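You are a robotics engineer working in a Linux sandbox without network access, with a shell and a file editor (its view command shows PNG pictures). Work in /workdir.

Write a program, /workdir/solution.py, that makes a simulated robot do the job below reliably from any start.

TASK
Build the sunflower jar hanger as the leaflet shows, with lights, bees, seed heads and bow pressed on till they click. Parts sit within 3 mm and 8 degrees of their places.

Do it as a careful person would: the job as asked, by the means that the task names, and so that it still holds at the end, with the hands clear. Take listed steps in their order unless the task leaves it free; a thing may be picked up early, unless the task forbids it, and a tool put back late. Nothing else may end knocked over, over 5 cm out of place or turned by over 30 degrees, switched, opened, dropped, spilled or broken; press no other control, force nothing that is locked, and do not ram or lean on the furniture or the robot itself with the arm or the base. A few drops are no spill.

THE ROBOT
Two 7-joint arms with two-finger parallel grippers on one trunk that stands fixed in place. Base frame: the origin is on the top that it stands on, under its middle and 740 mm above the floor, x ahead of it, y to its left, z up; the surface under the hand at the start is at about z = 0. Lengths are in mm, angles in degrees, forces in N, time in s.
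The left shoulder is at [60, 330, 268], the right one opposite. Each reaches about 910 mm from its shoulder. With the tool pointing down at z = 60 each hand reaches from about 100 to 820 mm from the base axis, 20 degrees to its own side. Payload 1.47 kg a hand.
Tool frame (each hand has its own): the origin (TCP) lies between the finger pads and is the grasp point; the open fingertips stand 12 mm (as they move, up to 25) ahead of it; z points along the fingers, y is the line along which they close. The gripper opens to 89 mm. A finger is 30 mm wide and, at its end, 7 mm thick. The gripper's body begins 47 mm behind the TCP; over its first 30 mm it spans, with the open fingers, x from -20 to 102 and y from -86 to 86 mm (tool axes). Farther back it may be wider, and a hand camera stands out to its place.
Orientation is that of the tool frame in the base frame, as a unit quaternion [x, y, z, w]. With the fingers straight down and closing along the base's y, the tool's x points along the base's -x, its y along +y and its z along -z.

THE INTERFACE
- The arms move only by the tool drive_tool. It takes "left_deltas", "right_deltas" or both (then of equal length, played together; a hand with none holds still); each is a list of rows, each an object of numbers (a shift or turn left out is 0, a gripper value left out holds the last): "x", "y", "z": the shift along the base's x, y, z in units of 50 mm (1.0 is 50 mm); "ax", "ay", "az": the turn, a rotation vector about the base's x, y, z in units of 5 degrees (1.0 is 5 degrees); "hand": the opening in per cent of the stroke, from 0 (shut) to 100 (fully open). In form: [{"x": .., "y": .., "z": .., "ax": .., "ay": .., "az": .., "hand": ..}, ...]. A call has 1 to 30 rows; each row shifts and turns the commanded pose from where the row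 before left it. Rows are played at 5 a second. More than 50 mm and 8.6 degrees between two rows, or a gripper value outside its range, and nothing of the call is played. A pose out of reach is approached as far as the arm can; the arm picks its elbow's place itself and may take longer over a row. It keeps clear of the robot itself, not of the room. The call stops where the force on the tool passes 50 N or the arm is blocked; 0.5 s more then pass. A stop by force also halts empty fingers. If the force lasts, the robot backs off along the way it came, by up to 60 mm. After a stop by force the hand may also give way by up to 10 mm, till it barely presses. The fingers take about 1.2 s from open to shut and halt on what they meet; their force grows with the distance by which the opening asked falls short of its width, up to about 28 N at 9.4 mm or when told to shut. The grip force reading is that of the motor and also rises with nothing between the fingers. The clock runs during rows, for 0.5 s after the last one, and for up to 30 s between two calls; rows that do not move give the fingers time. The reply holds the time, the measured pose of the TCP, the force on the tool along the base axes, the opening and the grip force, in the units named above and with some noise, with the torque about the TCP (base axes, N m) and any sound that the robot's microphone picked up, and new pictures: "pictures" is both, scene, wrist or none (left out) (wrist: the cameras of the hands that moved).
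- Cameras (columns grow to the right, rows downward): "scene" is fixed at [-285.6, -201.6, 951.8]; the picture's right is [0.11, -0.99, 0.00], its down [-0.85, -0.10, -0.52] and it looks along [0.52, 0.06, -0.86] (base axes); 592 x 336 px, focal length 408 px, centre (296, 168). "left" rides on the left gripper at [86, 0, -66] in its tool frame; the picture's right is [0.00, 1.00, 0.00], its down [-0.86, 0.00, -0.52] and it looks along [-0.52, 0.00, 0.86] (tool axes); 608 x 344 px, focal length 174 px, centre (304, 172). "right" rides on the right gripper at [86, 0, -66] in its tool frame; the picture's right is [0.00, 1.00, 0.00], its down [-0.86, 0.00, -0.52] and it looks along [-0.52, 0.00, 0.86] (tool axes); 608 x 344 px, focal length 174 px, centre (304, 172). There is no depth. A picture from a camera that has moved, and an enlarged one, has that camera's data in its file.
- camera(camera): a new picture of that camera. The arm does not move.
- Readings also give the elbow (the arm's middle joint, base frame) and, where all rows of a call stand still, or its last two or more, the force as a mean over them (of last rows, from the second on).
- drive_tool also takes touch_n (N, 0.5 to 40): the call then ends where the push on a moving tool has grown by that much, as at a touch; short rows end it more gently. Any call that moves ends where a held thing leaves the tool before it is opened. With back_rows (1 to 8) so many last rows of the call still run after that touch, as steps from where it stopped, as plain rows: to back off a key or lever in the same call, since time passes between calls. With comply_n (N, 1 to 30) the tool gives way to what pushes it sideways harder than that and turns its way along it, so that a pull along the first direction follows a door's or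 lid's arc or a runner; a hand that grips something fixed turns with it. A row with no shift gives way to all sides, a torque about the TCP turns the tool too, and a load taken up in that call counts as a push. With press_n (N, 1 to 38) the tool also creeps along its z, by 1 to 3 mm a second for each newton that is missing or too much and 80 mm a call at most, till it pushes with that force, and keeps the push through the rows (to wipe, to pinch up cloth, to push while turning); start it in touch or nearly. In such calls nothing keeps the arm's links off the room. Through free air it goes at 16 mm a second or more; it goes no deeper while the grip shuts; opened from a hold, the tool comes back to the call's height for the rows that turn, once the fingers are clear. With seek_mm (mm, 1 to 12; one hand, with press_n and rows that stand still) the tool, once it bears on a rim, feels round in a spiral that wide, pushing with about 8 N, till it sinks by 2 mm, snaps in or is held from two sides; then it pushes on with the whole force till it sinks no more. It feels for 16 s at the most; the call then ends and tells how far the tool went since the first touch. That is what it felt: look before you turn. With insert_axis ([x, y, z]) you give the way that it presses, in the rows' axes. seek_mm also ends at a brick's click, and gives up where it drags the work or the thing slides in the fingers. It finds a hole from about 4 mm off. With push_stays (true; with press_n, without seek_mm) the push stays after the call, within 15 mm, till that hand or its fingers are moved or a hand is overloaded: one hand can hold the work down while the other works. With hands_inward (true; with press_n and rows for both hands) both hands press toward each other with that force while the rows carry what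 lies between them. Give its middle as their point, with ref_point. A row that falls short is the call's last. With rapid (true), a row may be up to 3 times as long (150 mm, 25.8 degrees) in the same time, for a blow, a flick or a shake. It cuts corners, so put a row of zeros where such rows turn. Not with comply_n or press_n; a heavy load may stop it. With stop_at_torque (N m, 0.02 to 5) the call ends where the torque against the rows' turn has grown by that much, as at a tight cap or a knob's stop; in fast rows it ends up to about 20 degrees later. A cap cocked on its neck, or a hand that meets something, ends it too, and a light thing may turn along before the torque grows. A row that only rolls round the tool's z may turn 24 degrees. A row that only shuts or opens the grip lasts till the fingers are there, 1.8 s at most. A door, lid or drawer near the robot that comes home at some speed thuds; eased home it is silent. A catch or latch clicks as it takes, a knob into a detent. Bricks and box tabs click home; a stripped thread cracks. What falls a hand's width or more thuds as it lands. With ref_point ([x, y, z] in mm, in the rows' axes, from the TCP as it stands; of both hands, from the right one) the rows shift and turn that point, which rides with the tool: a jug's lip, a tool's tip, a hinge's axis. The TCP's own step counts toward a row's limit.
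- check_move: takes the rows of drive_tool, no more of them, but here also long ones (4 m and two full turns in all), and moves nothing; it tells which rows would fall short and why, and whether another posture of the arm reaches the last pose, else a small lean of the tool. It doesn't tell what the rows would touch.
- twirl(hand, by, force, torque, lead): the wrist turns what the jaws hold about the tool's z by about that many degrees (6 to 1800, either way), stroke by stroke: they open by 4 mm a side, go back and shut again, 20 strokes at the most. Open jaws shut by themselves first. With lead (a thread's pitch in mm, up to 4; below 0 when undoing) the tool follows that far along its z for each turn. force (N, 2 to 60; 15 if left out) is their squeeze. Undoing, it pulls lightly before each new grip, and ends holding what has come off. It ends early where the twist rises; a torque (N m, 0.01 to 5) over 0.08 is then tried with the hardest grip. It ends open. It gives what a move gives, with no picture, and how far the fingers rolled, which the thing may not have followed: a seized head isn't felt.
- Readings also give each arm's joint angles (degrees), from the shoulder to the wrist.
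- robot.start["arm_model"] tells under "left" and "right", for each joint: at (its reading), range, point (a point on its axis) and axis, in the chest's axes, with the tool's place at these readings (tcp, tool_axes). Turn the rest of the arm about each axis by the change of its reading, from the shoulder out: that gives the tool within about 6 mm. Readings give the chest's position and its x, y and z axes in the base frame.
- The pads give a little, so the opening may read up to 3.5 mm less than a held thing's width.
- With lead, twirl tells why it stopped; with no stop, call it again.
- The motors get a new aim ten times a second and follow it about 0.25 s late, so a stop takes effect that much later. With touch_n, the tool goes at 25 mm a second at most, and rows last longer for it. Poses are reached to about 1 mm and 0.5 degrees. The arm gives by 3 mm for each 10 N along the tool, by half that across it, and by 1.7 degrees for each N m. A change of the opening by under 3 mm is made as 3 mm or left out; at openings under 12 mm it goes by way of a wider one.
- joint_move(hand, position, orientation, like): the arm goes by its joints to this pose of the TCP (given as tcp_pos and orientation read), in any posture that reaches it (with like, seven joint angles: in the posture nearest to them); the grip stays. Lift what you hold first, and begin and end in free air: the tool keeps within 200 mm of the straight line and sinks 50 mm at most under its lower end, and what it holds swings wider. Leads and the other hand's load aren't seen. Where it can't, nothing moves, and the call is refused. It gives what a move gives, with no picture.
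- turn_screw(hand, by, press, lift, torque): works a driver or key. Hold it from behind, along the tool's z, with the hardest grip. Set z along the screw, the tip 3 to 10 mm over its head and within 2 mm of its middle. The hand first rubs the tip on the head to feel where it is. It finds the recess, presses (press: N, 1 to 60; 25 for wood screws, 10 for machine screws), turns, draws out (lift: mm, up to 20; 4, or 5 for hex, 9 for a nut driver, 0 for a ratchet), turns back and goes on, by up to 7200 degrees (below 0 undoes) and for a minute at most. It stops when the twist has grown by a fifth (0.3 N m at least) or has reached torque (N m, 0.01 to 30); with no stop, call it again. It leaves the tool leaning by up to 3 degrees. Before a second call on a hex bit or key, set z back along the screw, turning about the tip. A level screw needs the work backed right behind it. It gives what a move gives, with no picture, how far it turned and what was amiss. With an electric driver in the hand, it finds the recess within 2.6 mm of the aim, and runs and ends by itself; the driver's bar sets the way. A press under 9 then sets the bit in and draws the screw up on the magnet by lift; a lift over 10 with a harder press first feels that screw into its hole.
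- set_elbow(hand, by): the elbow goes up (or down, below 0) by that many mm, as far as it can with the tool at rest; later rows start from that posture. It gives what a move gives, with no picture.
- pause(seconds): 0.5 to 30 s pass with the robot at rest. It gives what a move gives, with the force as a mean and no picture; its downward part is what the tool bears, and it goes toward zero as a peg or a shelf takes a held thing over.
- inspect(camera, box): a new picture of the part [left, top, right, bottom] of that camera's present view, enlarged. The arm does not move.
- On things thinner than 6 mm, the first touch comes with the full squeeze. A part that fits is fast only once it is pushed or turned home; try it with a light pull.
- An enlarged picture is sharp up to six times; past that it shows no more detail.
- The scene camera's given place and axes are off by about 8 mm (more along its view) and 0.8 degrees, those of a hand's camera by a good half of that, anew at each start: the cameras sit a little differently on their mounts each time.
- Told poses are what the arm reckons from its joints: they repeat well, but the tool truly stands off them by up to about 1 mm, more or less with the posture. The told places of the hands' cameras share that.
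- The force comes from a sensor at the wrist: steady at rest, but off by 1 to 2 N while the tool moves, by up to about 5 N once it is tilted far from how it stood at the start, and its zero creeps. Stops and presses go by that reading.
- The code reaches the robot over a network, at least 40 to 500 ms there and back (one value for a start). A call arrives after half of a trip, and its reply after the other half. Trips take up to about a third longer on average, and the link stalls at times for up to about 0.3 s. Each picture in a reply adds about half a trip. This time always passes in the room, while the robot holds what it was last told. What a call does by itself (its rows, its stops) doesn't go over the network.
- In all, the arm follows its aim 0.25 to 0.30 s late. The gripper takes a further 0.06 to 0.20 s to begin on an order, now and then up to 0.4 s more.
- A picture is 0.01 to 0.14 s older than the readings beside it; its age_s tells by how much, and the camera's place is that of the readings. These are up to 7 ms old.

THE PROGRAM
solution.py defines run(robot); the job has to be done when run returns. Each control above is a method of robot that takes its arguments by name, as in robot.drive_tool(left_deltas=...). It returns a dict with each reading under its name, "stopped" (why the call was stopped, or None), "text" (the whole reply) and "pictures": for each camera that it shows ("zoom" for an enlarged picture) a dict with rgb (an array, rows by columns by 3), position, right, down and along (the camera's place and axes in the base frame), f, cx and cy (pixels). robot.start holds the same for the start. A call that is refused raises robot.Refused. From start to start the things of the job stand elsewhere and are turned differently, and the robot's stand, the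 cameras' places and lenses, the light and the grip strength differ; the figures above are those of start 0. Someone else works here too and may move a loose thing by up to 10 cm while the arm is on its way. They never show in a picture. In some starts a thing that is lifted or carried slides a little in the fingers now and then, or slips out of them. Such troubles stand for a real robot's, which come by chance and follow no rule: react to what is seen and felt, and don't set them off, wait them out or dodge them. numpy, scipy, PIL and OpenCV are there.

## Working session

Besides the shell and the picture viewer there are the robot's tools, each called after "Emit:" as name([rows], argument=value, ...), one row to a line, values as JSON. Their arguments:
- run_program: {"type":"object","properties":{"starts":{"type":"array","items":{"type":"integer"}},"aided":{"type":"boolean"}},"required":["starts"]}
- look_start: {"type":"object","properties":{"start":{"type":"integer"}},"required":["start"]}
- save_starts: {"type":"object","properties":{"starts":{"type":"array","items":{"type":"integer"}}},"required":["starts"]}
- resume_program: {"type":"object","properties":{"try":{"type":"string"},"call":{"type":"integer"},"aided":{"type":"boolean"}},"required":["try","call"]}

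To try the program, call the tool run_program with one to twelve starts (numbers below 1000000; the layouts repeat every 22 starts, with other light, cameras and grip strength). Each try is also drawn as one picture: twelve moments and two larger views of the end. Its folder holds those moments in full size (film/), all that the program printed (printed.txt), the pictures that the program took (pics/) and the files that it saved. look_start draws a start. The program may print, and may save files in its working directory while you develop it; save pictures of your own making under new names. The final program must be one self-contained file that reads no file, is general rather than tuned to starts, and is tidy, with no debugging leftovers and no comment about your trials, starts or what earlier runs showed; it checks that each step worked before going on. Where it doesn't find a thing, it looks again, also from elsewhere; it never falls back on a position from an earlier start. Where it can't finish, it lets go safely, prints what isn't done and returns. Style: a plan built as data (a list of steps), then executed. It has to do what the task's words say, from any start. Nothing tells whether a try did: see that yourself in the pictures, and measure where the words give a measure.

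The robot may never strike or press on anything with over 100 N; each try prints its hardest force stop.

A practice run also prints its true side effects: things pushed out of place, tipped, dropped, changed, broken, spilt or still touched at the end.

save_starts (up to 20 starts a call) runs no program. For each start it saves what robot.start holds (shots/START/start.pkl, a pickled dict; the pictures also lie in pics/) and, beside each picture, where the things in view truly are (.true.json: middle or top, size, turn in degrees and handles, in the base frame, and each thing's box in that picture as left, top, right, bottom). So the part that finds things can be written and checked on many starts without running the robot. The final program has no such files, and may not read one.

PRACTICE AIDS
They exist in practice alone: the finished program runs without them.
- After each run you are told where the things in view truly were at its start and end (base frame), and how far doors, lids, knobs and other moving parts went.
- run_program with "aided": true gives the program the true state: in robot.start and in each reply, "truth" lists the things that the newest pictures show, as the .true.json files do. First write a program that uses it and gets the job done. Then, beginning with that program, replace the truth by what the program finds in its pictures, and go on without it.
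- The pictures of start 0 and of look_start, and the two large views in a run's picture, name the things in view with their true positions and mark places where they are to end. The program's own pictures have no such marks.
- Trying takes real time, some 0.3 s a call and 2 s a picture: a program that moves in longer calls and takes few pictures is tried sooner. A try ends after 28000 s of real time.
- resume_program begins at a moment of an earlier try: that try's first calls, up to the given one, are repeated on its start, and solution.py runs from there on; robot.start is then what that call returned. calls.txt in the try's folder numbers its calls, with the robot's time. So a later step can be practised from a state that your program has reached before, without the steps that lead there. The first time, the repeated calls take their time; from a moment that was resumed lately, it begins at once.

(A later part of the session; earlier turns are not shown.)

```bash
cd /workdir; cp dev/wrapper.py solution.py; wc -l dev/src/*.py; cat dev/wrapper.py
```

```text
  118 dev/src/00_head.py
  288 dev/src/10_shapes.py
  122 dev/src/20_arm.py
  166 dev/src/30_space.py
  183 dev/src/40_picture.py
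   99 dev/src/45_fit.py
  148 dev/src/50_finding.py
  126 dev/src/60_body.py
   87 dev/src/70_mover.py
  152 dev/src/75_scout.py
  168 dev/src/80_planner.py
  279 dev/src/90_worker.py
   26 dev/src/95_run.py
 1962 total
import sys; sys.path.insert(0,'/workdir/dev')
import dbg
def run(robot): dbg.instrument(robot)
```

```bash
cd /workdir; cat dev/src/00_head.py dev/src/10_shapes.py
```

```text
"""Build the sunflower jar hanger as the leaflet shows.

Lengths are in mm, angles in degrees; poses are 4 x 4 matrices in the base frame.
"""
import heapq
from contextlib import suppress
from dataclasses import dataclass, field, replace
from functools import cached_property

import cv2
import numpy as np
from scipy.optimize import minimize
from scipy.spatial import ConvexHull, cKDTree
from scipy.spatial.transform import Rotation


class Trouble(Exception):
    """Something didn't go as planned; the message says what."""


class Dropped(Trouble):
    """What a hand held is no longer in it."""


class Refusal(Trouble):
    """The robot wouldn't carry out a call."""


MISHAPS = (Trouble, ValueError, cv2.error)  # a picture that shows nothing useful may break a calculation, too


# ---------------------------------------------------------------- geometry

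UP = np.array([0.0, 0.0, 1.0])


def about(axis, degrees):
    """Rotation matrices about the x, y or z axis (0, 1, 2)."""
    angle = np.radians(degrees)
    i, j = (axis + 1) % 3, (axis + 2) % 3
    R = np.zeros(np.shape(angle) + (3, 3))
    R[..., axis, axis] = 1
    R[..., i, i] = R[..., j, j] = np.cos(angle)
    R[..., j, i] = np.sin(angle)
    R[..., i, j] = -R[..., j, i]
    return R


def pose(position=(0, 0, 0), R=np.eye(3)):
    T = np.eye(4)
    T[:3, :3], T[:3, 3] = R, position
    return T


def flat(x=0.0, y=0.0, z=0.0, yaw=0.0):
    return pose((x, y, z), about(2, yaw))


def twist(v):
    """The pose of a shift v[:3] and a rotation vector v[3:]."""
    return pose(v[:3], Rotation.from_rotvec(v[3:], degrees=True).as_matrix())


def inverse(T):
    return np.linalg.inv(T)


def apply(T, points):
    return np.asarray(points, float) @ np.swapaxes(T[..., :3, :3], -1, -2) + (
        T[:3, 3] if T.ndim == 2 else T[..., None, :3, 3])


def raised(T, by):
    return flat(z=by) @ T


def difference(A, B):
    """Shift and rotation vector that lead from A to B, in the base's axes."""
    turn = B[..., :3, :3] @ np.swapaxes(A[..., :3, :3], -1, -2)
    return np.concatenate([B[..., :3, 3] - A[..., :3, 3],
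                           Rotation.from_matrix(turn).as_rotvec(degrees=True)], -1)


def apart(A, B):
    """Distance and angle between two poses."""
    d = difference(A, B)
    return norm(d[..., :3]), norm(d[..., 3:])


def norm(v):
    return np.linalg.norm(v, axis=-1)


def unit(v):
    return v / np.maximum(norm(v), 1e-9)[..., None]


def wrap(degrees, period=360.0):
    return (degrees + period / 2) % period - period / 2


def yaw_of(T):
    return np.degrees(np.arctan2(T[1, 0], T[0, 0]))


def levelled(T):
    """The nearest pose that stands upright on the table."""
    return flat(*T[:2, 3], 0, yaw_of(T))


def lean_of(T):
    """The angle between a pose's z axis and the vertical line."""
    return np.degrees(np.arccos(np.minimum(np.abs(T[..., 2, 2]), 1)))


def downward(yaw, tilt=0.0):
    """Tool axes with the camera facing along yaw and the fingers leaning that way by tilt."""
    return about(2, yaw) @ about(1, 180.0 - tilt)
# ---------------------------------------------------------------- what the things look like

# Paints: colour as a share of the table's, the least and most that light and shade make of it, and its scatter.
PAINTS = {
    "table": (1.0, 1.0, 1.0, 0.5, 1.5, 0.045), "white": (1.16, 1.17, 1.19, 0.5, 1.2, 0.06),
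    "black": (0.29, 0.28, 0.29, 0.3, 1.4, 0.07), "check": (0.5, 0.5, 0.5, 0.2, 1.5, 0.07),
    "hole": (0.25, 0.25, 0.25, 0.0, 1.4, 0.12), "blue": (0.69, 0.92, 1.0, 0.3, 1.25, 0.07),
    "green": (0.44, 0.65, 0.39, 0.25, 1.6, 0.06), "red": (0.72, 0.29, 0.32, 0.3, 1.6, 0.07),
    "brown": (0.56, 0.36, 0.27, 0.3, 1.3, 0.06), "raffia": (0.72, 0.49, 0.35, 0.4, 1.4, 0.06),
    "orange": (1.1, 0.68, 0.24, 0.4, 1.55, 0.07), "yellow": (1.14, 0.95, 0.29, 0.4, 1.5, 0.08),
    "honey": (1.3, 1.0, 0.54, 0.6, 1.2, 0.1), "pink": (1.31, 1.21, 1.15, 0.65, 1.15, 0.08),
    "ochre": (1.09, 0.84, 0.27, 0.45, 1.25, 0.1), "gold": (0.91, 0.72, 0.44, 0.45, 1.25, 0.07),
    "cream": (1.2, 1.1, 0.8, 0.55, 1.2, 0.08), "wood": (1.0, 0.86, 0.68, 0.45, 1.3, 0.07),
    "brass": (0.55, 0.52, 0.25, 0.4, 1.6, 0.12)}
PALETTE = np.array(list(PAINTS.values()), np.float32)


def oval(rx, ry=None, at=(0, 0), count=28):
    angles = np.linspace(0, 2 * np.pi, count, endpoint=False)
    return np.c_[rx * np.cos(angles), (ry or rx) * np.sin(angles)] + at


def rounded(x0, x1, half, r):
    """A rectangle with rounded corners."""
    arcs = [np.roll(oval(r, count=48), -12 * k, 0)[:13] + corner for k, corner in enumerate(
        [(x1 - r, half - r), (x0 + r, half - r), (x0 + r, r - half), (x1 - r, r - half)])]
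    return np.vstack([np.r_[np.linspace(arcs[k - 1][-1], arcs[k][0], 10)[1:-1], arcs[k]] for k in range(4)])


def level(outline, z):
    return np.c_[outline, np.full(len(outline), float(z))]


def turned(outline, degrees):
    return outline @ about(2, degrees)[:2, :2].T


def slab(outline, z0, z1, paint, layer=0, side=None):
    """The sides and the top face of a flat convex body."""
    return [(np.vstack([level(outline, z0), level(outline, z1)]), side or paint, layer),
            (level(outline, z1), paint, layer + 1)]


def lathe(profile, paint, layer=0, at=(0, 0)):
    """A round body, given by radii and heights."""
    return [(np.vstack([level(oval(r, at=at), z) for r, z in profile]), paint, layer)]


def spots(places, radius, z, paint, layer):
    return [(level(oval(radius, at=at), z), paint, layer) for at in places]


class Shape:
    """A thing as convex pieces (points, paint, layer); a later layer covers an earlier one."""

    def __init__(self, pieces):
        self.pieces = pieces
        self.points = np.vstack([piece[0] for piece in pieces])
        self.first = np.cumsum([0] + [len(piece[0]) for piece in pieces])
        self.middles = np.array([(piece[0].min(0) + piece[0].max(0)) / 2 for piece in pieces])
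        self.paints = np.array([list(PAINTS).index(piece[1]) for piece in pieces] + [-1])
        self.layers = np.array([piece[2] for piece in pieces] + [-1])
        self.radius, self.height = norm(self.points[:, :2]).max(), self.points[:, 2].max()
        self.outline = ConvexHull(self.points[:, :2])
        self.area = self.outline.volume

    def above(self, z):
        """The shape without what lies under that height."""
        return Shape([(np.maximum(points, [-np.inf, -np.inf, z]), paint, layer) for points, paint, layer in self.pieces])

    @cached_property
    def cloud(self):
        """Points that cover the thing from above and from the sides."""
        rows = []
        for points, _, _ in self.pieces:
            low, high = points.min(0), points.max(0)
            hull = ConvexHull(points[:, :2])
            grid = np.mgrid[low[0]:high[0]:3, low[1]:high[1]:3].reshape(2, -1).T
            rows.append(level(grid[(grid @ hull.equations[:, :2].T + hull.equations[:, 2]).max(1) < 0], high[2]))
            rows += [level(points[hull.vertices, :2], z) for z in np.arange(high[2], low[2], -6)]
        rows = np.vstack(rows)
        return rows[np.unique(np.round(rows / 2), axis=0, return_index=True)[1]]


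def leaf_shape():
    x = np.linspace(-30, 30, 21)
    y = np.sqrt(41.1 ** 2 - x ** 2) - 28.1
    return Shape(slab(np.vstack([np.c_[x, y], np.c_[x, -y]]), 0, 9, "green") + spots([(-12, 0), (12, 0)], 3, 9, "hole", 2))


def plate_shape():
    outline = np.vstack([turned(oval(2.0, at=(28.7, 0), count=24)[[-2, -1, 0, 1, 2]], 30 + 60 * k) for k in range(6)])
    dots = [(-16.2, 6.3), (-16.2, -13.0), (6.8, -19.0), (10.0, 0.0)]
    return Shape(slab(outline, 0, 9, "honey", side="raffia") + spots(dots, 5.7, 9, "pink", 2)
                 + spots([(-21, -9), (-21, 9)], 2.4, 9, "hole", 3))


def band_shape():
    return Shape(slab(rounded(-16, 16, 75, 5.3), 0.3, 11, "raffia") + spots([(0, -42), (0, 42)], 3.45, 11, "hole", 2))


def ring_shape(radius, paint):
    petal = radius * np.array([[0, 0], [0.7605, -0.1736], [0.9, -0.1], [1, 0], [0.9, 0.1], [0.7605, 0.1736]])
    pieces = [piece for k in range(14) for piece in slab(turned(petal, k * 360 / 14), 0, 3, paint)]
    return Shape(pieces + slab(oval(12), 3, 12, paint, 2) + spots([(0, 0)], 3.4, 12, "hole", 4))


def head_shape(radius, paint):
    return Shape(lathe([(radius, 0), (radius, 9.3), (radius - 3, 12)], paint))


def bee_shape():
    cuts, pieces = [-16, -10.55, -7.1, -3.85, 3.9, 7.45, 11.55, 16], []
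    for k, ends in enumerate(zip(cuts, cuts[1:])):
        rim = np.vstack([np.sqrt(1 - (x / 16) ** 2) * oval(8.4, 5)[:15] @ [[0, 1, 0], [0, 0, 1]] + [x, 0, 9]
                         for x in np.linspace(*ends, 7)])
        pieces.append((np.vstack([rim, rim * [1, 1, 0]]), ("black", "ochre")[k % 2], 0))
    wing = turned(oval(7.5, 3.65), 28) + (1, 4.8)
    return Shape(pieces + [(np.vstack([level(wing, 13.5), level(wing, 14.7)]) * [1, side, 1], "white", 1) for side in (-1, 1)])


def light_shape():
    dome = [(6.55 * np.cos(a), 27.6 + 6.55 * np.sin(a)) for a in np.linspace(0, 1.5, 6)]
    return Shape(lathe([(5.1, 0), (6, 1.2), (6, 23.8)], "white") + lathe([(6.35, 23.8)] + dome, "cream"))


def bow_shape():
    along = np.array([0.04, 0.2, 0.4, 0.6, 0.75, 0.87, 0.95, 0.99, 1])
    half, top = 11.8 - 5.4 * (1 - along) ** 1.7, 6.6 * np.sqrt(1 - (2 * along ** 1.62 - 1) ** 2)
    loop = np.vstack([np.c_[a * half, 6.15 + 22.85 * along, 7.8 + b * top] for a in (-1, 1) for b in (-1, 1)])
    pieces = [(np.array([[6.5, 2, 3.6], [5, 8.7, 3.6], [27.1, 19, 2.9], point]), "check", 0)
              for point in ([28.1, 27.4, 2.9], [35.1, 15.8, 2.9])]
    for k, x in enumerate(range(-15, 15, 5)):
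        stripe = loop[np.tile(half, 4) > min(abs(x), abs(x + 5))]
        pieces.append((np.clip(stripe, [x, 0, 0], [x + 5, 50, 50]), ("check", "black")[k % 2], 1 + (0 < k < 5)))
    return Shape([(cloth * [1, side, 1], paint, layer) for cloth, paint, layer in pieces for side in (-1, 1)]
                 + lathe([(8, 0), (8, 12.4), (5.05, 16.3)], "gold", 2) + spots([(0, 0)], 5.05, 16.3, "gold", 3))


BOARD_TOP = 12.0
LIGHT_HOLES = [(-56, 84), (36, 91), (136, 80), (-24, -86), (72, -88)]
BAND_PINS = [(-139, 42), (-139, -42)]
PLATE_PINS = [(-103, -43), (-103, -61)]
BEE_PINS = [(-70, 14), (-22, -40), (134, -76)]
LEAF_PLACES = [(68, 64, 20), (124, 22, 62), (34, -58, 15)]
POSTS = {"large": (2, 36), "small": (90, -32)}


def board_shape():
    def pin(at, radius, top, paint, foot=BOARD_TOP):
        return lathe([(radius, foot), (radius, top - 1.2), (radius - 0.8, top)], paint, 4, at)

    body, neck = rounded(-112.3, 160, 105, 37), rounded(-160, -90, 70, 6.5)
    pieces = slab(body, 0, BOARD_TOP, "blue") + slab(neck, 0, BOARD_TOP, "blue")
    pieces += spots(LIGHT_HOLES, 6, BOARD_TOP, "hole", 2)
    pieces += pin(BAND_PINS[0], 3, 29, "wood") + pin(BAND_PINS[1], 3, 23, "wood")
    for at in PLATE_PINS + BEE_PINS:
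        pieces += pin(at, 1.85, 20.7 if at in PLATE_PINS else 17.3, "brass")
    for x, y, yaw in LEAF_PLACES:
        for at in turned(np.array([[-12, 0], [12, 0]]), yaw) + (x, y):
            pieces += pin(at, 2.45, 20.8, "wood")
    for at in POSTS.values():
        pieces += slab(oval(14, at=at), BOARD_TOP, 22, "wood", 2) + pin(at, 3, 53, "wood", 22)
    return Shape(pieces)


def rack_shape():
    return Shape(slab(rounded(-20, 20, 90, 3), 0, 16, "wood") + spots([(0, y) for y in range(-72, 73, 36)], 6.5, 16, "hole", 2))


def fingertip(opening):
    """How far the fingertips stand ahead of the TCP."""
    return np.sqrt(55.0 ** 2 - (opening / 2 - 8.5) ** 2) - 29.8


UPRIGHT = np.eye(4)


@dataclass(eq=False)
class Hold:
    """A way to grip a thing that rests on a level surface."""
    width: float
    jaws: tuple  # yaws of the hand
    band: tuple  # heights between which the pads bear on it
    at: tuple = (0.0, 0.0)
    tilts: tuple = (0, 14, -14, 27, -28, -42)
    rest: np.ndarray = field(default_factory=lambda: UPRIGHT)
    yields: float = 0.0  # by how much it may be squashed
    cost: float = 0.0

    def suits(self, opening):
        """Whether shut fingers that stand this far apart may be holding it."""
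        return self.width - 7 - self.yields < opening < self.width + 3

    @cached_property
    def tools(self):
        """The tool's poses, in the thing's frame."""
        x, z = np.mgrid[-15:16, 0:38].reshape(2, -1)
        tools = []
        for R in (downward(yaw, tilt) for tilt in self.tilts for yaw in self.jaws):
            pad = np.c_[x, 0 * x, fingertip(self.width) - z] @ R.T
            height = self.band[0] - pad[:, 2].min()
            bearing = pad[pad[:, 2] + height < self.band[1], :2].mean(0)
            tools.append(inverse(self.rest) @ pose((*(self.at - bearing), height), R))
        return np.array(tools)


@dataclass(eq=False)
class Kind:
    """A sort of thing, and how it is recognised and handled."""
    name: str
    shape: Shape
    turns: int  # into how many like sectors it falls about its upright axis; 0 if it is round
    clear: float  # share of its edges that a good picture shows
    holds: tuple = ()
    guesses: int = 1  # how many turns of it look much alike
    deck: float = 0.0  # height of its top, if other things can lie on it

    @cached_property
    def rests(self):
        """The ways in which it may lie on a level surface."""
        return list({id(rest): rest for rest in [UPRIGHT, *(hold.rest for hold in self.holds)]}.values())

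    def yaws(self, step):
        """Turns that differ in looks, about step degrees apart."""
        period = 360 / self.turns if self.turns else step
        return np.linspace(0, period, max(round(period / step), 1), endpoint=False)

    def alike(self, T):
        """The poses in which it would lie just as in T."""
        return np.array([T @ flat(yaw=yaw) for yaw in np.linspace(0, 360, self.turns or 12, endpoint=False)])


AROUND = tuple(range(0, 360, 30))
LYING = flat(z=6.2) @ pose(R=about(1, 89.0)) @ flat(z=-27.5)
BOARD = Kind("board", board_shape(), 1, 0.72, guesses=2, deck=BOARD_TOP)
RACK = Kind("rack", rack_shape(), 2, 0.72, deck=16)
LEAF = Kind("leaf", leaf_shape(), 2, 0.9, (Hold(26, (0, 180), (1.8, 9)), Hold(60, (90, 270), (1.8, 9), cost=4)))
PLATE = Kind("plate", plate_shape(), 1, 0.78, (Hold(54, tuple(range(30, 360, 60)), (1.8, 9)),), 6, deck=9)
BAND = Kind("band", band_shape(), 2, 0.85, (Hold(32, (90, 270), (1.8, 11)),), deck=11)
BEE = Kind("bee", bee_shape(), 1, 0.77, (
    Hold(19, (0, 180), (1.8, 14)), Hold(31, (65, 90, 115, 245, 270, 295), (1.8, 12), cost=4)), 4)
LIGHT = Kind("light", light_shape(), 0, 0.66, (
    Hold(13, AROUND, (14, 32)),
    Hold(13, (0, 180), (1.2, 12.4), (-3.8, 0), (25, 22, 0, -25, -45, -65), LYING),
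    Hold(34, (90, 270), (1.2, 12.4), (-10.5, 0), (0, 25, -25, -45, -60), LYING, cost=2)), 18)
RINGS = {(size, paint): Kind(f"{size} {paint} ring", ring_shape(radius, paint), 14, 0.77,
                             (Hold(24, tuple(np.arange(14) * 360 / 14), (4.6, 12)),))
         for size, paint, radius in [("large", "orange", 48), ("large", "yellow", 40),
                                     ("small", "orange", 36), ("small", "yellow", 29)]}
HEADS = {size: Kind(f"{paint} seed head", head_shape(radius, paint), 0, 0.93, (Hold(2 * radius, AROUND, (1.8, 9.3)),))
         for size, paint, radius in [("large", "red", 18), ("small", "brown", 14)]}
BOW = Kind("bow", bow_shape(), 1, 0.62, (
    Hold(20, (90, 270), (6, 14), yields=7), Hold(58, (0, 180), (4, 12), (-4, 0), yields=10, cost=4)), 6)
LOOSE_KINDS = [RACK, LEAF, PLATE, BAND, BEE, LIGHT, BOW, *RINGS.values(), *HEADS.values()]


@dataclass(eq=False)
class Thing:
    kind: Kind
    pose: np.ndarray

    @property
    def points(self):
        return apply(self.pose, self.kind.shape.points)

    @property
    def cloud(self):
        return apply(self.pose, self.kind.shape.cloud)

    @property
    def middle(self):
        points = self.points
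        return (points.min(0) + points.max(0)) / 2

    @property
    def rest(self):
        """The way of lying that is nearest to its pose."""
        return max(self.kind.rests, key=lambda rest: rest[2, :3] @ self.pose[2, :3])

    def covers(self, point):
        """Whether the point lies over or under the thing."""
        sides = self.kind.shape.outline.equations
        return (sides[:, :2] @ apply(inverse(self.pose), point)[:2] + sides[:, 2]).max() < 0

    def bears(self, other):
        """Whether the other thing lies on this one."""
        return other.middle[2] > self.middle[2] + 4 and self.covers(other.middle)
```

```bash
cd /workdir; cat dev/src/20_arm.py dev/src/30_space.py
```

```text
# ---------------------------------------------------------------- the robot's build

HANDS = ("left", "right")
OTHER = {"left": "right", "right": "left"}
SHOULDER = {"left": np.array([60.0, 330.0, 268.0]), "right": np.array([60.0, -330.0, 268.0])}
SENSE = {"left": np.array([-1, 1, -1, 1, -1, 1, -1]), "right": np.ones(7)}
AXES = (2, 1, 2, 1, 2, 1, 2)
LINKS = np.array([[0, 0, 0], [0, 0, 0], [52.5, 0, 293], [-77.5, 0, 342.5], [0, 0, 0], [-76, 0, 247], [0, 0, 0]])
LIMITS = np.array([[-175, 175], [-116, 118], [-175, 175], [30, 181], [-175, 175], [-95, 178], [-175, 175]])
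TOOL_AXES = about(2, 180.0)
CAMERA_MOUNT = pose((86, 0, -66), about(1, -31.1) @ about(2, 90.0))
STROKE = 88.9

# Balls that fill the links: joint that carries it, centre from that joint, radius.
ARM_BALLS = np.array([
    [0, 0, 55, 0, 62], [0, 0, -55, 0, 62], [1, 0, 50, 90, 58], [1, 0, -50, 90, 58], [1, 0, 0, 170, 56],
    [2, 25, 0, 235, 60], [3, 0, 50, 0, 66], [3, 0, -50, 0, 66], [3, -60, 45, 60, 66], [3, -60, -45, 60, 66],
    [3, -77, 0, 130, 52], [3, -77, 0, 195, 50], [4, 0, 40, -80, 48], [4, 0, -40, -80, 48],
    [4, 0, 45, 0, 50], [4, 0, -45, 0, 50], [5, -76, 0, -10, 52], [5, -76, 0, 50, 48]])
SHOULDER_BALLS, WRIST_BALLS = slice(0, 5), slice(12, 18)
FIXED_BALLS = np.array(
    [[60 + x, y, z, r] for y in (-330, 330) for x, z, r in
     [(0, -5, 68), (0, 50, 56), (0, 100, 56), (0, 150, 56), (0, 200, 60), (-80, 30, 40)]]
    + [[0, 0, z, 58] for z in (10, 50)] + [[x, 0, 103, 34] for x in (-85, -45, 0, 42)]
    + [[-9 - 152 * k, 0, 113 + 600 * k, 34] for k in np.linspace(0, 1, 15)] + [[-130, 0, 860, 110]])


def hand_balls(opening):
    """Balls that fill the hand (tool frame): those of the finger pads, and the others."""
    tip, y = fingertip(opening), opening / 2
    pads = [[x, s * (y + 3.5), tip - z, 3.8] for s in (-1, 1) for x in (-11.5, -4, 4, 11.5) for z in (3.8, 11)]
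    pads += [[x, s * (y + 5.5), tip - z, 6.5] for s in (-1, 1) for x in (-9, 0, 9) for z in (20, 32)]
    rest = [[0, s * dy, z, r] for s in (-1, 1) for dy, z, r in [
        (y + 12, tip - 46, 15), (y + 23, tip - 62, 17), (y + 38, tip - 73, 15), (30, -72, 28), (y / 2 + 30, -85, 22), (16, -105, 36)]]
    rest += [[-42, side, z, 17] for side in (-7, 7) for z in (-91, -107)] + [[0, 44, -163, 11]]
    rest += [[0, 0, -135, 46], [0, 0, -165, 42], [90, 0, -82, 25], [66, 0, -100, 10], [48, 0, -113, 10]]
    return np.array(pads), np.array(rest, float)


def chain(hand, q):
    """Axes and places of the seven joints, and the tool's pose, for rows of joint angles."""
    q = np.atleast_2d(q) * SENSE[hand]
    R, p = np.eye(3), np.tile(SHOULDER[hand], (len(q), 1))
    frames, places = [], []
    for i in range(7):
        R = R @ about(AXES[i], q[:, i])
        frames.append(R)
        places.append(p)
        p = p + R @ LINKS[i]
    T = np.tile(np.eye(4), (len(q), 1, 1))
    T[:, :3, :3], T[:, :3, 3] = R @ TOOL_AXES, p
    return np.stack(frames, 1), np.stack(places, 1), T


def link_balls(frames, places):
    joint = ARM_BALLS[:, 0]
    return places[:, joint] + np.einsum("nkij,kj->nki", frames[:, joint], ARM_BALLS[:, 1:4])


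def follow(hand, q, goal, steps=4):
    """The joint angles to which a straight move leads: the arm takes the least joint motion."""
    q = np.array(q, float, ndmin=2)
    for left in [*range(steps, 0, -1), 1, 1]:
        frames, places, T = chain(hand, q)
        axes = frames[:, range(7), :, AXES].swapaxes(0, 1) * SENSE[hand][:, None]
        J = np.concatenate([np.cross(axes, T[:, None, :3, 3] - places) / 1000, axes], -1)
        error = difference(T, goal) * np.repeat([1e-3, np.pi / 180], 3) / left
        q += np.degrees(J @ np.linalg.solve(J.swapaxes(1, 2) @ J + 1e-5 * np.eye(6), error[..., None]))[..., 0]
    return q


def give(hand, q):
    """How far the tool gives way for each newton on it, as a matrix."""
    frames, places, (T,) = chain(hand, q)
    J = np.cross(frames[0, range(7), :, AXES], T[:3, 3] - places[0]) / 1000
    return J.T @ J + 0.12 * np.eye(3) + 0.16 * np.outer(T[:3, 2], T[:3, 2])


def slack(q):
    """Degrees left to the nearest joint limit."""
    return np.minimum(q - LIMITS[:, 0], LIMITS[:, 1] - q).min(-1)


def postures(hand, tools, least_slack):
    """Joint angles that reach the tool poses, and for each row the index of its pose."""
    upper, fore = LINKS[2], LINKS[3]
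    rolls = np.arange(-168.0, 169.0, 6.0)
    index, q7 = np.repeat(np.arange(len(tools)), len(rolls)), np.tile(rolls, len(tools))
    R6 = tools[index, :3, :3] @ TOOL_AXES @ about(2, -q7)
    wrist = tools[index, :3, 3] - R6 @ LINKS[5] - SHOULDER[hand]
    bend = (norm(wrist) ** 2 - upper @ upper - fore @ fore) / (2 * norm(upper) * norm(fore))
    q4 = np.degrees(np.arccos(np.clip(bend, -1, 1)) + np.arctan2(upper[0], upper[2]) - np.arctan2(fore[0], fore[2]))
    line = unit(upper + about(1, q4) @ fore)
    across = np.cross([0, 1.0, 0], line)
    forearm = about(1, q4) @ UP
    w = unit(wrist)
    slope = np.sum(R6[:, :, 1] * w, -1)
    e1 = unit(R6[:, :, 1] - slope[:, None] * w)
    cos = -np.sum(forearm * line, -1) * slope / (np.sum(forearm * across, -1) * np.sqrt(1.000001 - slope ** 2))
    k = np.flatnonzero((np.abs(bend) < 1) & (np.abs(cos) < 1))
    rows = []
    for side in (1, -1):
        n = cos[k, None] * e1[k] + side * np.sqrt(1 - cos[k, None] ** 2) * np.cross(w[k], e1[k])
        R3 = (np.stack([n, np.cross(w[k], n), w[k]], -1)
              @ np.stack([across[k], np.cross(line[k], across[k]), line[k]], 1))
        rest = (R3 @ about(1, q4[k])).swapaxes(1, 2) @ R6[k]
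        for s in (1, -1):
            q = np.degrees(np.column_stack([
                np.arctan2(s * R3[:, 1, 2], s * R3[:, 0, 2]), s * np.arccos(np.clip(R3[:, 2, 2], -1, 1)),
                np.arctan2(s * R3[:, 2, 1], -s * R3[:, 2, 0]), np.radians(q4[k]),
                np.arctan2(-rest[:, 0, 1], rest[:, 1, 1]), np.arctan2(-rest[:, 2, 0], rest[:, 2, 2]),
                np.radians(q7[k])]))
            rows.append(q * SENSE[hand])
    q, index = np.concatenate(rows), np.tile(index[k], 4)
    keep = (slack(q) > least_slack) & (np.abs(q[:, 2]) < 110) & (np.abs(q[:, 4]) < 150)
    return q[keep], index[keep]


def awkwardness(q):
    """Low for a posture with the elbow up, away from the limits and from full stretch."""
    return ((q[:, 2] / 70) ** 2 + (q[:, 4] / 110) ** 2 + np.maximum(25 - slack(q), 0) / 15
            + np.maximum(np.abs(q[:, 1]) - 60, 0) / 40)
# ---------------------------------------------------------------- free space and paths

LEAFLET_SIZE, LEAFLET_LEAN = (428.0, 306.0), 30.0
# The work place as seen from the middle of the leaflet's foot (x into the leaflet, y to its left).
TABLE = ((-590.0, 205.0), (-650.0, 650.0))
WALLS = np.array([[-1.0, 0.0, 205.0], [0.0, 1.0, 765.0]])
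HOVER = 60.0
RANDOM = np.random.default_rng(0)


def gap_between(a, radii_a, b, radii_b):
    """Least gap between two sets of balls, for each row of a."""
    squared = (a ** 2).sum(-1)[..., None] + (b ** 2).sum(-1)[..., None, :] - 2 * a @ np.swapaxes(b, -1, -2)
    return (np.sqrt(np.maximum(squared, 0)) - radii_a[:, None] - radii_b).min((-1, -2))


class Space:
    """The room left for one arm, with a given opening and load, among the given things."""

    def __init__(self, hand, leaflet, other_balls, things, opening, load=None, refused=(), ease=0.0):
        self.hand, self.to_room, self.refused = hand, inverse(leaflet), refused
        self.ease = ease  # share of the margins that may be used up
        self.pads, self.rest = hand_balls(opening)
        self.load = np.zeros((0, 4)) if load is None else load
        self.robot = np.vstack([FIXED_BALLS, other_balls + [0, 0, 0, 18]])
        self.tree = cKDTree(things if len(things) else [[0, 0, -1e4]])

    def from_room(self, centres, radii):
        x, y, z = np.moveaxis(apply(self.to_room, centres), -1, 0)
        sin, cos = np.sin(np.radians(LEAFLET_LEAN)), np.cos(np.radians(LEAFLET_LEAN))
        front, along = z * sin - x * cos, x * sin + z * cos
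        beyond = np.maximum(along - LEAFLET_SIZE[1], 0)
        profile = np.where(beyond > 0, np.hypot(front, beyond), front)
        profile = np.where(front < 0, np.maximum(z - LEAFLET_SIZE[1] * cos, 0), profile)
        gap = np.hypot(profile, np.maximum(np.abs(y) - LEAFLET_SIZE[0] / 2, 0))
        for a, b, c in WALLS:
            gap = np.minimum(gap, a * x + b * y + c)
        return (gap - radii).min(-1)

    def from_things(self, centres, radii):
        gap = np.full(centres.shape[:-1], 100.0)
        low = centres[..., 2] - radii < 80
        gap[low] = self.tree.query(centres[low], distance_upper_bound=90)[0]
        return np.minimum((gap - radii).min(-1), 25)

    def hand_gap(self, tools):
        """Spare room round the hand at these tool poses; below 0 it is too tight."""
        small = np.vstack([self.pads, self.load])
        pads, rest = apply(tools, small[:, :3]), apply(tools, self.rest[:, :3])
        radii = self.rest[:, 3]
        return np.min([
            np.where((pads[..., 2] - small[:, 3])[:, :len(self.pads)].min(-1) > 0.5, 100, -1),
            self.from_room(pads, small[:, 3]) - 6 + 2 * self.ease,
            self.from_things(pads, small[:, 3]) - 1.5 + self.ease,
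            gap_between(pads, small[:, 3], self.robot[:, :3], self.robot[:, 3]) - 4 + 6 * self.ease,
            self.from_room(rest, radii) - 8 + 4 * self.ease,
            self.from_things(rest, radii) - 4 + 2.5 * self.ease,
            (rest[..., 2] - radii).min(-1) - 6 + 3 * self.ease,
            gap_between(rest, radii, self.robot[:, :3], self.robot[:, 3]) - 6 + 11 * self.ease], 0)

    def arm_gap(self, q):
        """Spare room round the arm's links in these postures."""
        frames, places, tools = chain(self.hand, q)
        links, radii = link_balls(frames, places), ARM_BALLS[:, 4]
        hand = np.vstack([self.rest, self.load, self.pads[::5]])
        front = np.concatenate([links[:, WRIST_BALLS], apply(tools, hand[:, :3])], 1)
        front_radii = np.concatenate([radii[WRIST_BALLS], hand[:, 3]])
        return np.min([
            self.from_room(links, radii) - 20, (links[..., 2] - radii).min(-1) - 25,
            self.from_things(links[:, WRIST_BALLS], radii[WRIST_BALLS]) - 4 - 7 * self.ease,
            gap_between(links[:, 5:], radii[5:], self.robot[:, :3], self.robot[:, 3]) - 10,
            gap_between(front, front_radii, links[:, SHOULDER_BALLS], radii[SHOULDER_BALLS]) - 6,
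            gap_between(apply(tools, self.rest[-5:, :3]), self.rest[-5:, 3], links[:, 6:14], radii[6:14]) - 4], 0) + 10 * self.ease

    def gap(self, q):
        """Spare room in these postures, for an arm on its way over the table."""
        tools = chain(self.hand, q)[2]
        return np.min([self.arm_gap(q), self.hand_gap(tools), self.height(tools) - 25], 0)

    def height(self, tools):
        """How high the hand and its load stand over the table."""
        balls = np.vstack([self.pads, self.rest, self.load])
        return (apply(tools, balls[:, :3])[..., 2] - balls[:, 3]).min(-1)

    def reach(self, tools, near=None, rise=HOVER):
        """For each tool pose: the cost of getting there from straight above, and the posture to begin in."""
        _, first, copies = np.unique(np.round(tools, 1).reshape(-1, 16) + 0.0, return_index=True, return_inverse=True, axis=0)
        tools, copies = np.reshape(tools, (-1, 4, 4))[first], copies.reshape(np.shape(tools)[:-2])
        costs, best = np.full(len(tools), np.inf), np.zeros((len(tools), 7))
        room = np.full(len(tools), np.inf)
        for height in np.linspace(0, rise, 6 if rise else 1):
            open_ = room > 0
            room[open_] = np.minimum(room[open_], self.hand_gap(raised(tools[open_], height)))
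        open_ = np.flatnonzero(room > 0)
        q, index = postures(self.hand, tools[open_], 7 - 3 * self.ease)
        index = open_[index]
        cost = awkwardness(q) + np.maximum(5 - room[index], 0) / 4
        if near is not None:
            cost += np.abs(q - near).max(1) / 250 + np.abs(q - near).mean(1) / 100
        for refused in self.refused:
            cost += 4 * np.exp(-(np.abs(q - refused).max(1) / 30) ** 2)
        order = np.lexsort((cost, index))
        q, index, cost = q[order], index[order], cost[order]
        rank = np.arange(len(q)) - np.searchsorted(index, index)
        for low, high in ((0, 2), (2, 10), (10, 50)):
            k = np.flatnonzero((rank >= low) & (rank < high) & np.isinf(costs[index]))
            gap = self.arm_gap(q[k]) if len(k) else np.zeros(0)
            k, gap = k[gap > 0], gap[gap > 0]
            if not len(k):
                continue
            goal = raised(tools[index[k]], rise)
            above = follow(self.hand, q[k], goal, 2)
            gap = np.minimum(gap, self.arm_gap(above))
            good = (gap > 0) & (slack(above) > 5 - 2 * self.ease) & (apart(chain(self.hand, above)[2], goal)[0] < 1)
            for i, total, start in zip(index[k][good], (cost[k] + np.maximum(15 - gap, 0) / 15)[good], above[good]):
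                if total < costs[i]:
                    costs[i], best[i] = total, start
        return costs[copies], best[copies]

    def route(self, start, goal):
        """Postures that lead from start to goal by straight moves of the joints, or None."""
        ends = np.array([start, goal])
        need = np.minimum(self.gap(ends), 10) - 1.5
        if need[1] < -16:
            return None

        def free(a, b):
            q = np.linspace(a, b, int(np.abs(b - a).max() / 2.5) + 3)
            close = np.abs(q[:, None] - ends).max(-1) < 12
            return np.all(self.gap(q) > np.where(close, need, max(need.min(), 4)).min(-1))

        if free(start, goal):
            return [start, goal]
        tools = chain(self.hand, ends)[2]
        lifted = [follow(self.hand, ends, raised(tools, by)) for by in (40, 100, 200)]
        folded = [ends * [1, 0, 0, 0, 0, 0, 1] + [0, q2, 0, q4, 0, 180 - q2 - q4, 0]
                  for q2, q4 in ((-30, 120), (-10, 80), (0, 45))]
        mixed = [np.where(np.arange(7) == 6, pair[::-1], pair) for pair in lifted[1:] + folded]
        share = RANDOM.random((80, 1))
        scattered = share * lifted[1][0] + (1 - share) * lifted[1][1] + RANDOM.normal(0, 22, (80, 7))
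        nodes = np.vstack(lifted + folded + mixed + [scattered])
        nodes = nodes[slack(nodes) > 3]
        nodes = np.vstack([ends, nodes[self.gap(nodes) > 2]])
        length = np.abs(nodes[:, None] - nodes) @ [1, 1.5, 1, 1, 0.5, 0.5, 0.3] + 25
        queue, done = [(0.0, 0.0, [0])], set()
        while queue:
            _, so_far, way = heapq.heappop(queue)
            here = way[-1]
            if here in done or (len(way) > 1 and not free(nodes[way[-2]], nodes[here])):
                continue
            if here == 1:
                return list(nodes[way])
            done.add(here)
            for k in set(range(len(nodes))) - done:
                heapq.heappush(queue, (so_far + length[here, k] + length[k, 1] * (k != 1),
                                       so_far + length[here, k], way + [k]))
        return None


def short_legs(hand, a, b):
    """Cut a straight move of the joints into legs on which the tool runs nearly straight."""
    p = chain(hand, np.linspace(a, b, 15))[2][:, :3, 3]
    bulge = norm(p - np.linspace(p[0], p[-1], 15)).max()
    if bulge < 110 and p[:, 2].min() > min(p[0, 2], p[-1, 2]) - 25 and np.abs(b - a).max() < 170:
        return [b]
    return short_legs(hand, a, (a + b) / 2) + short_legs(hand, (a + b) / 2, b)
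```

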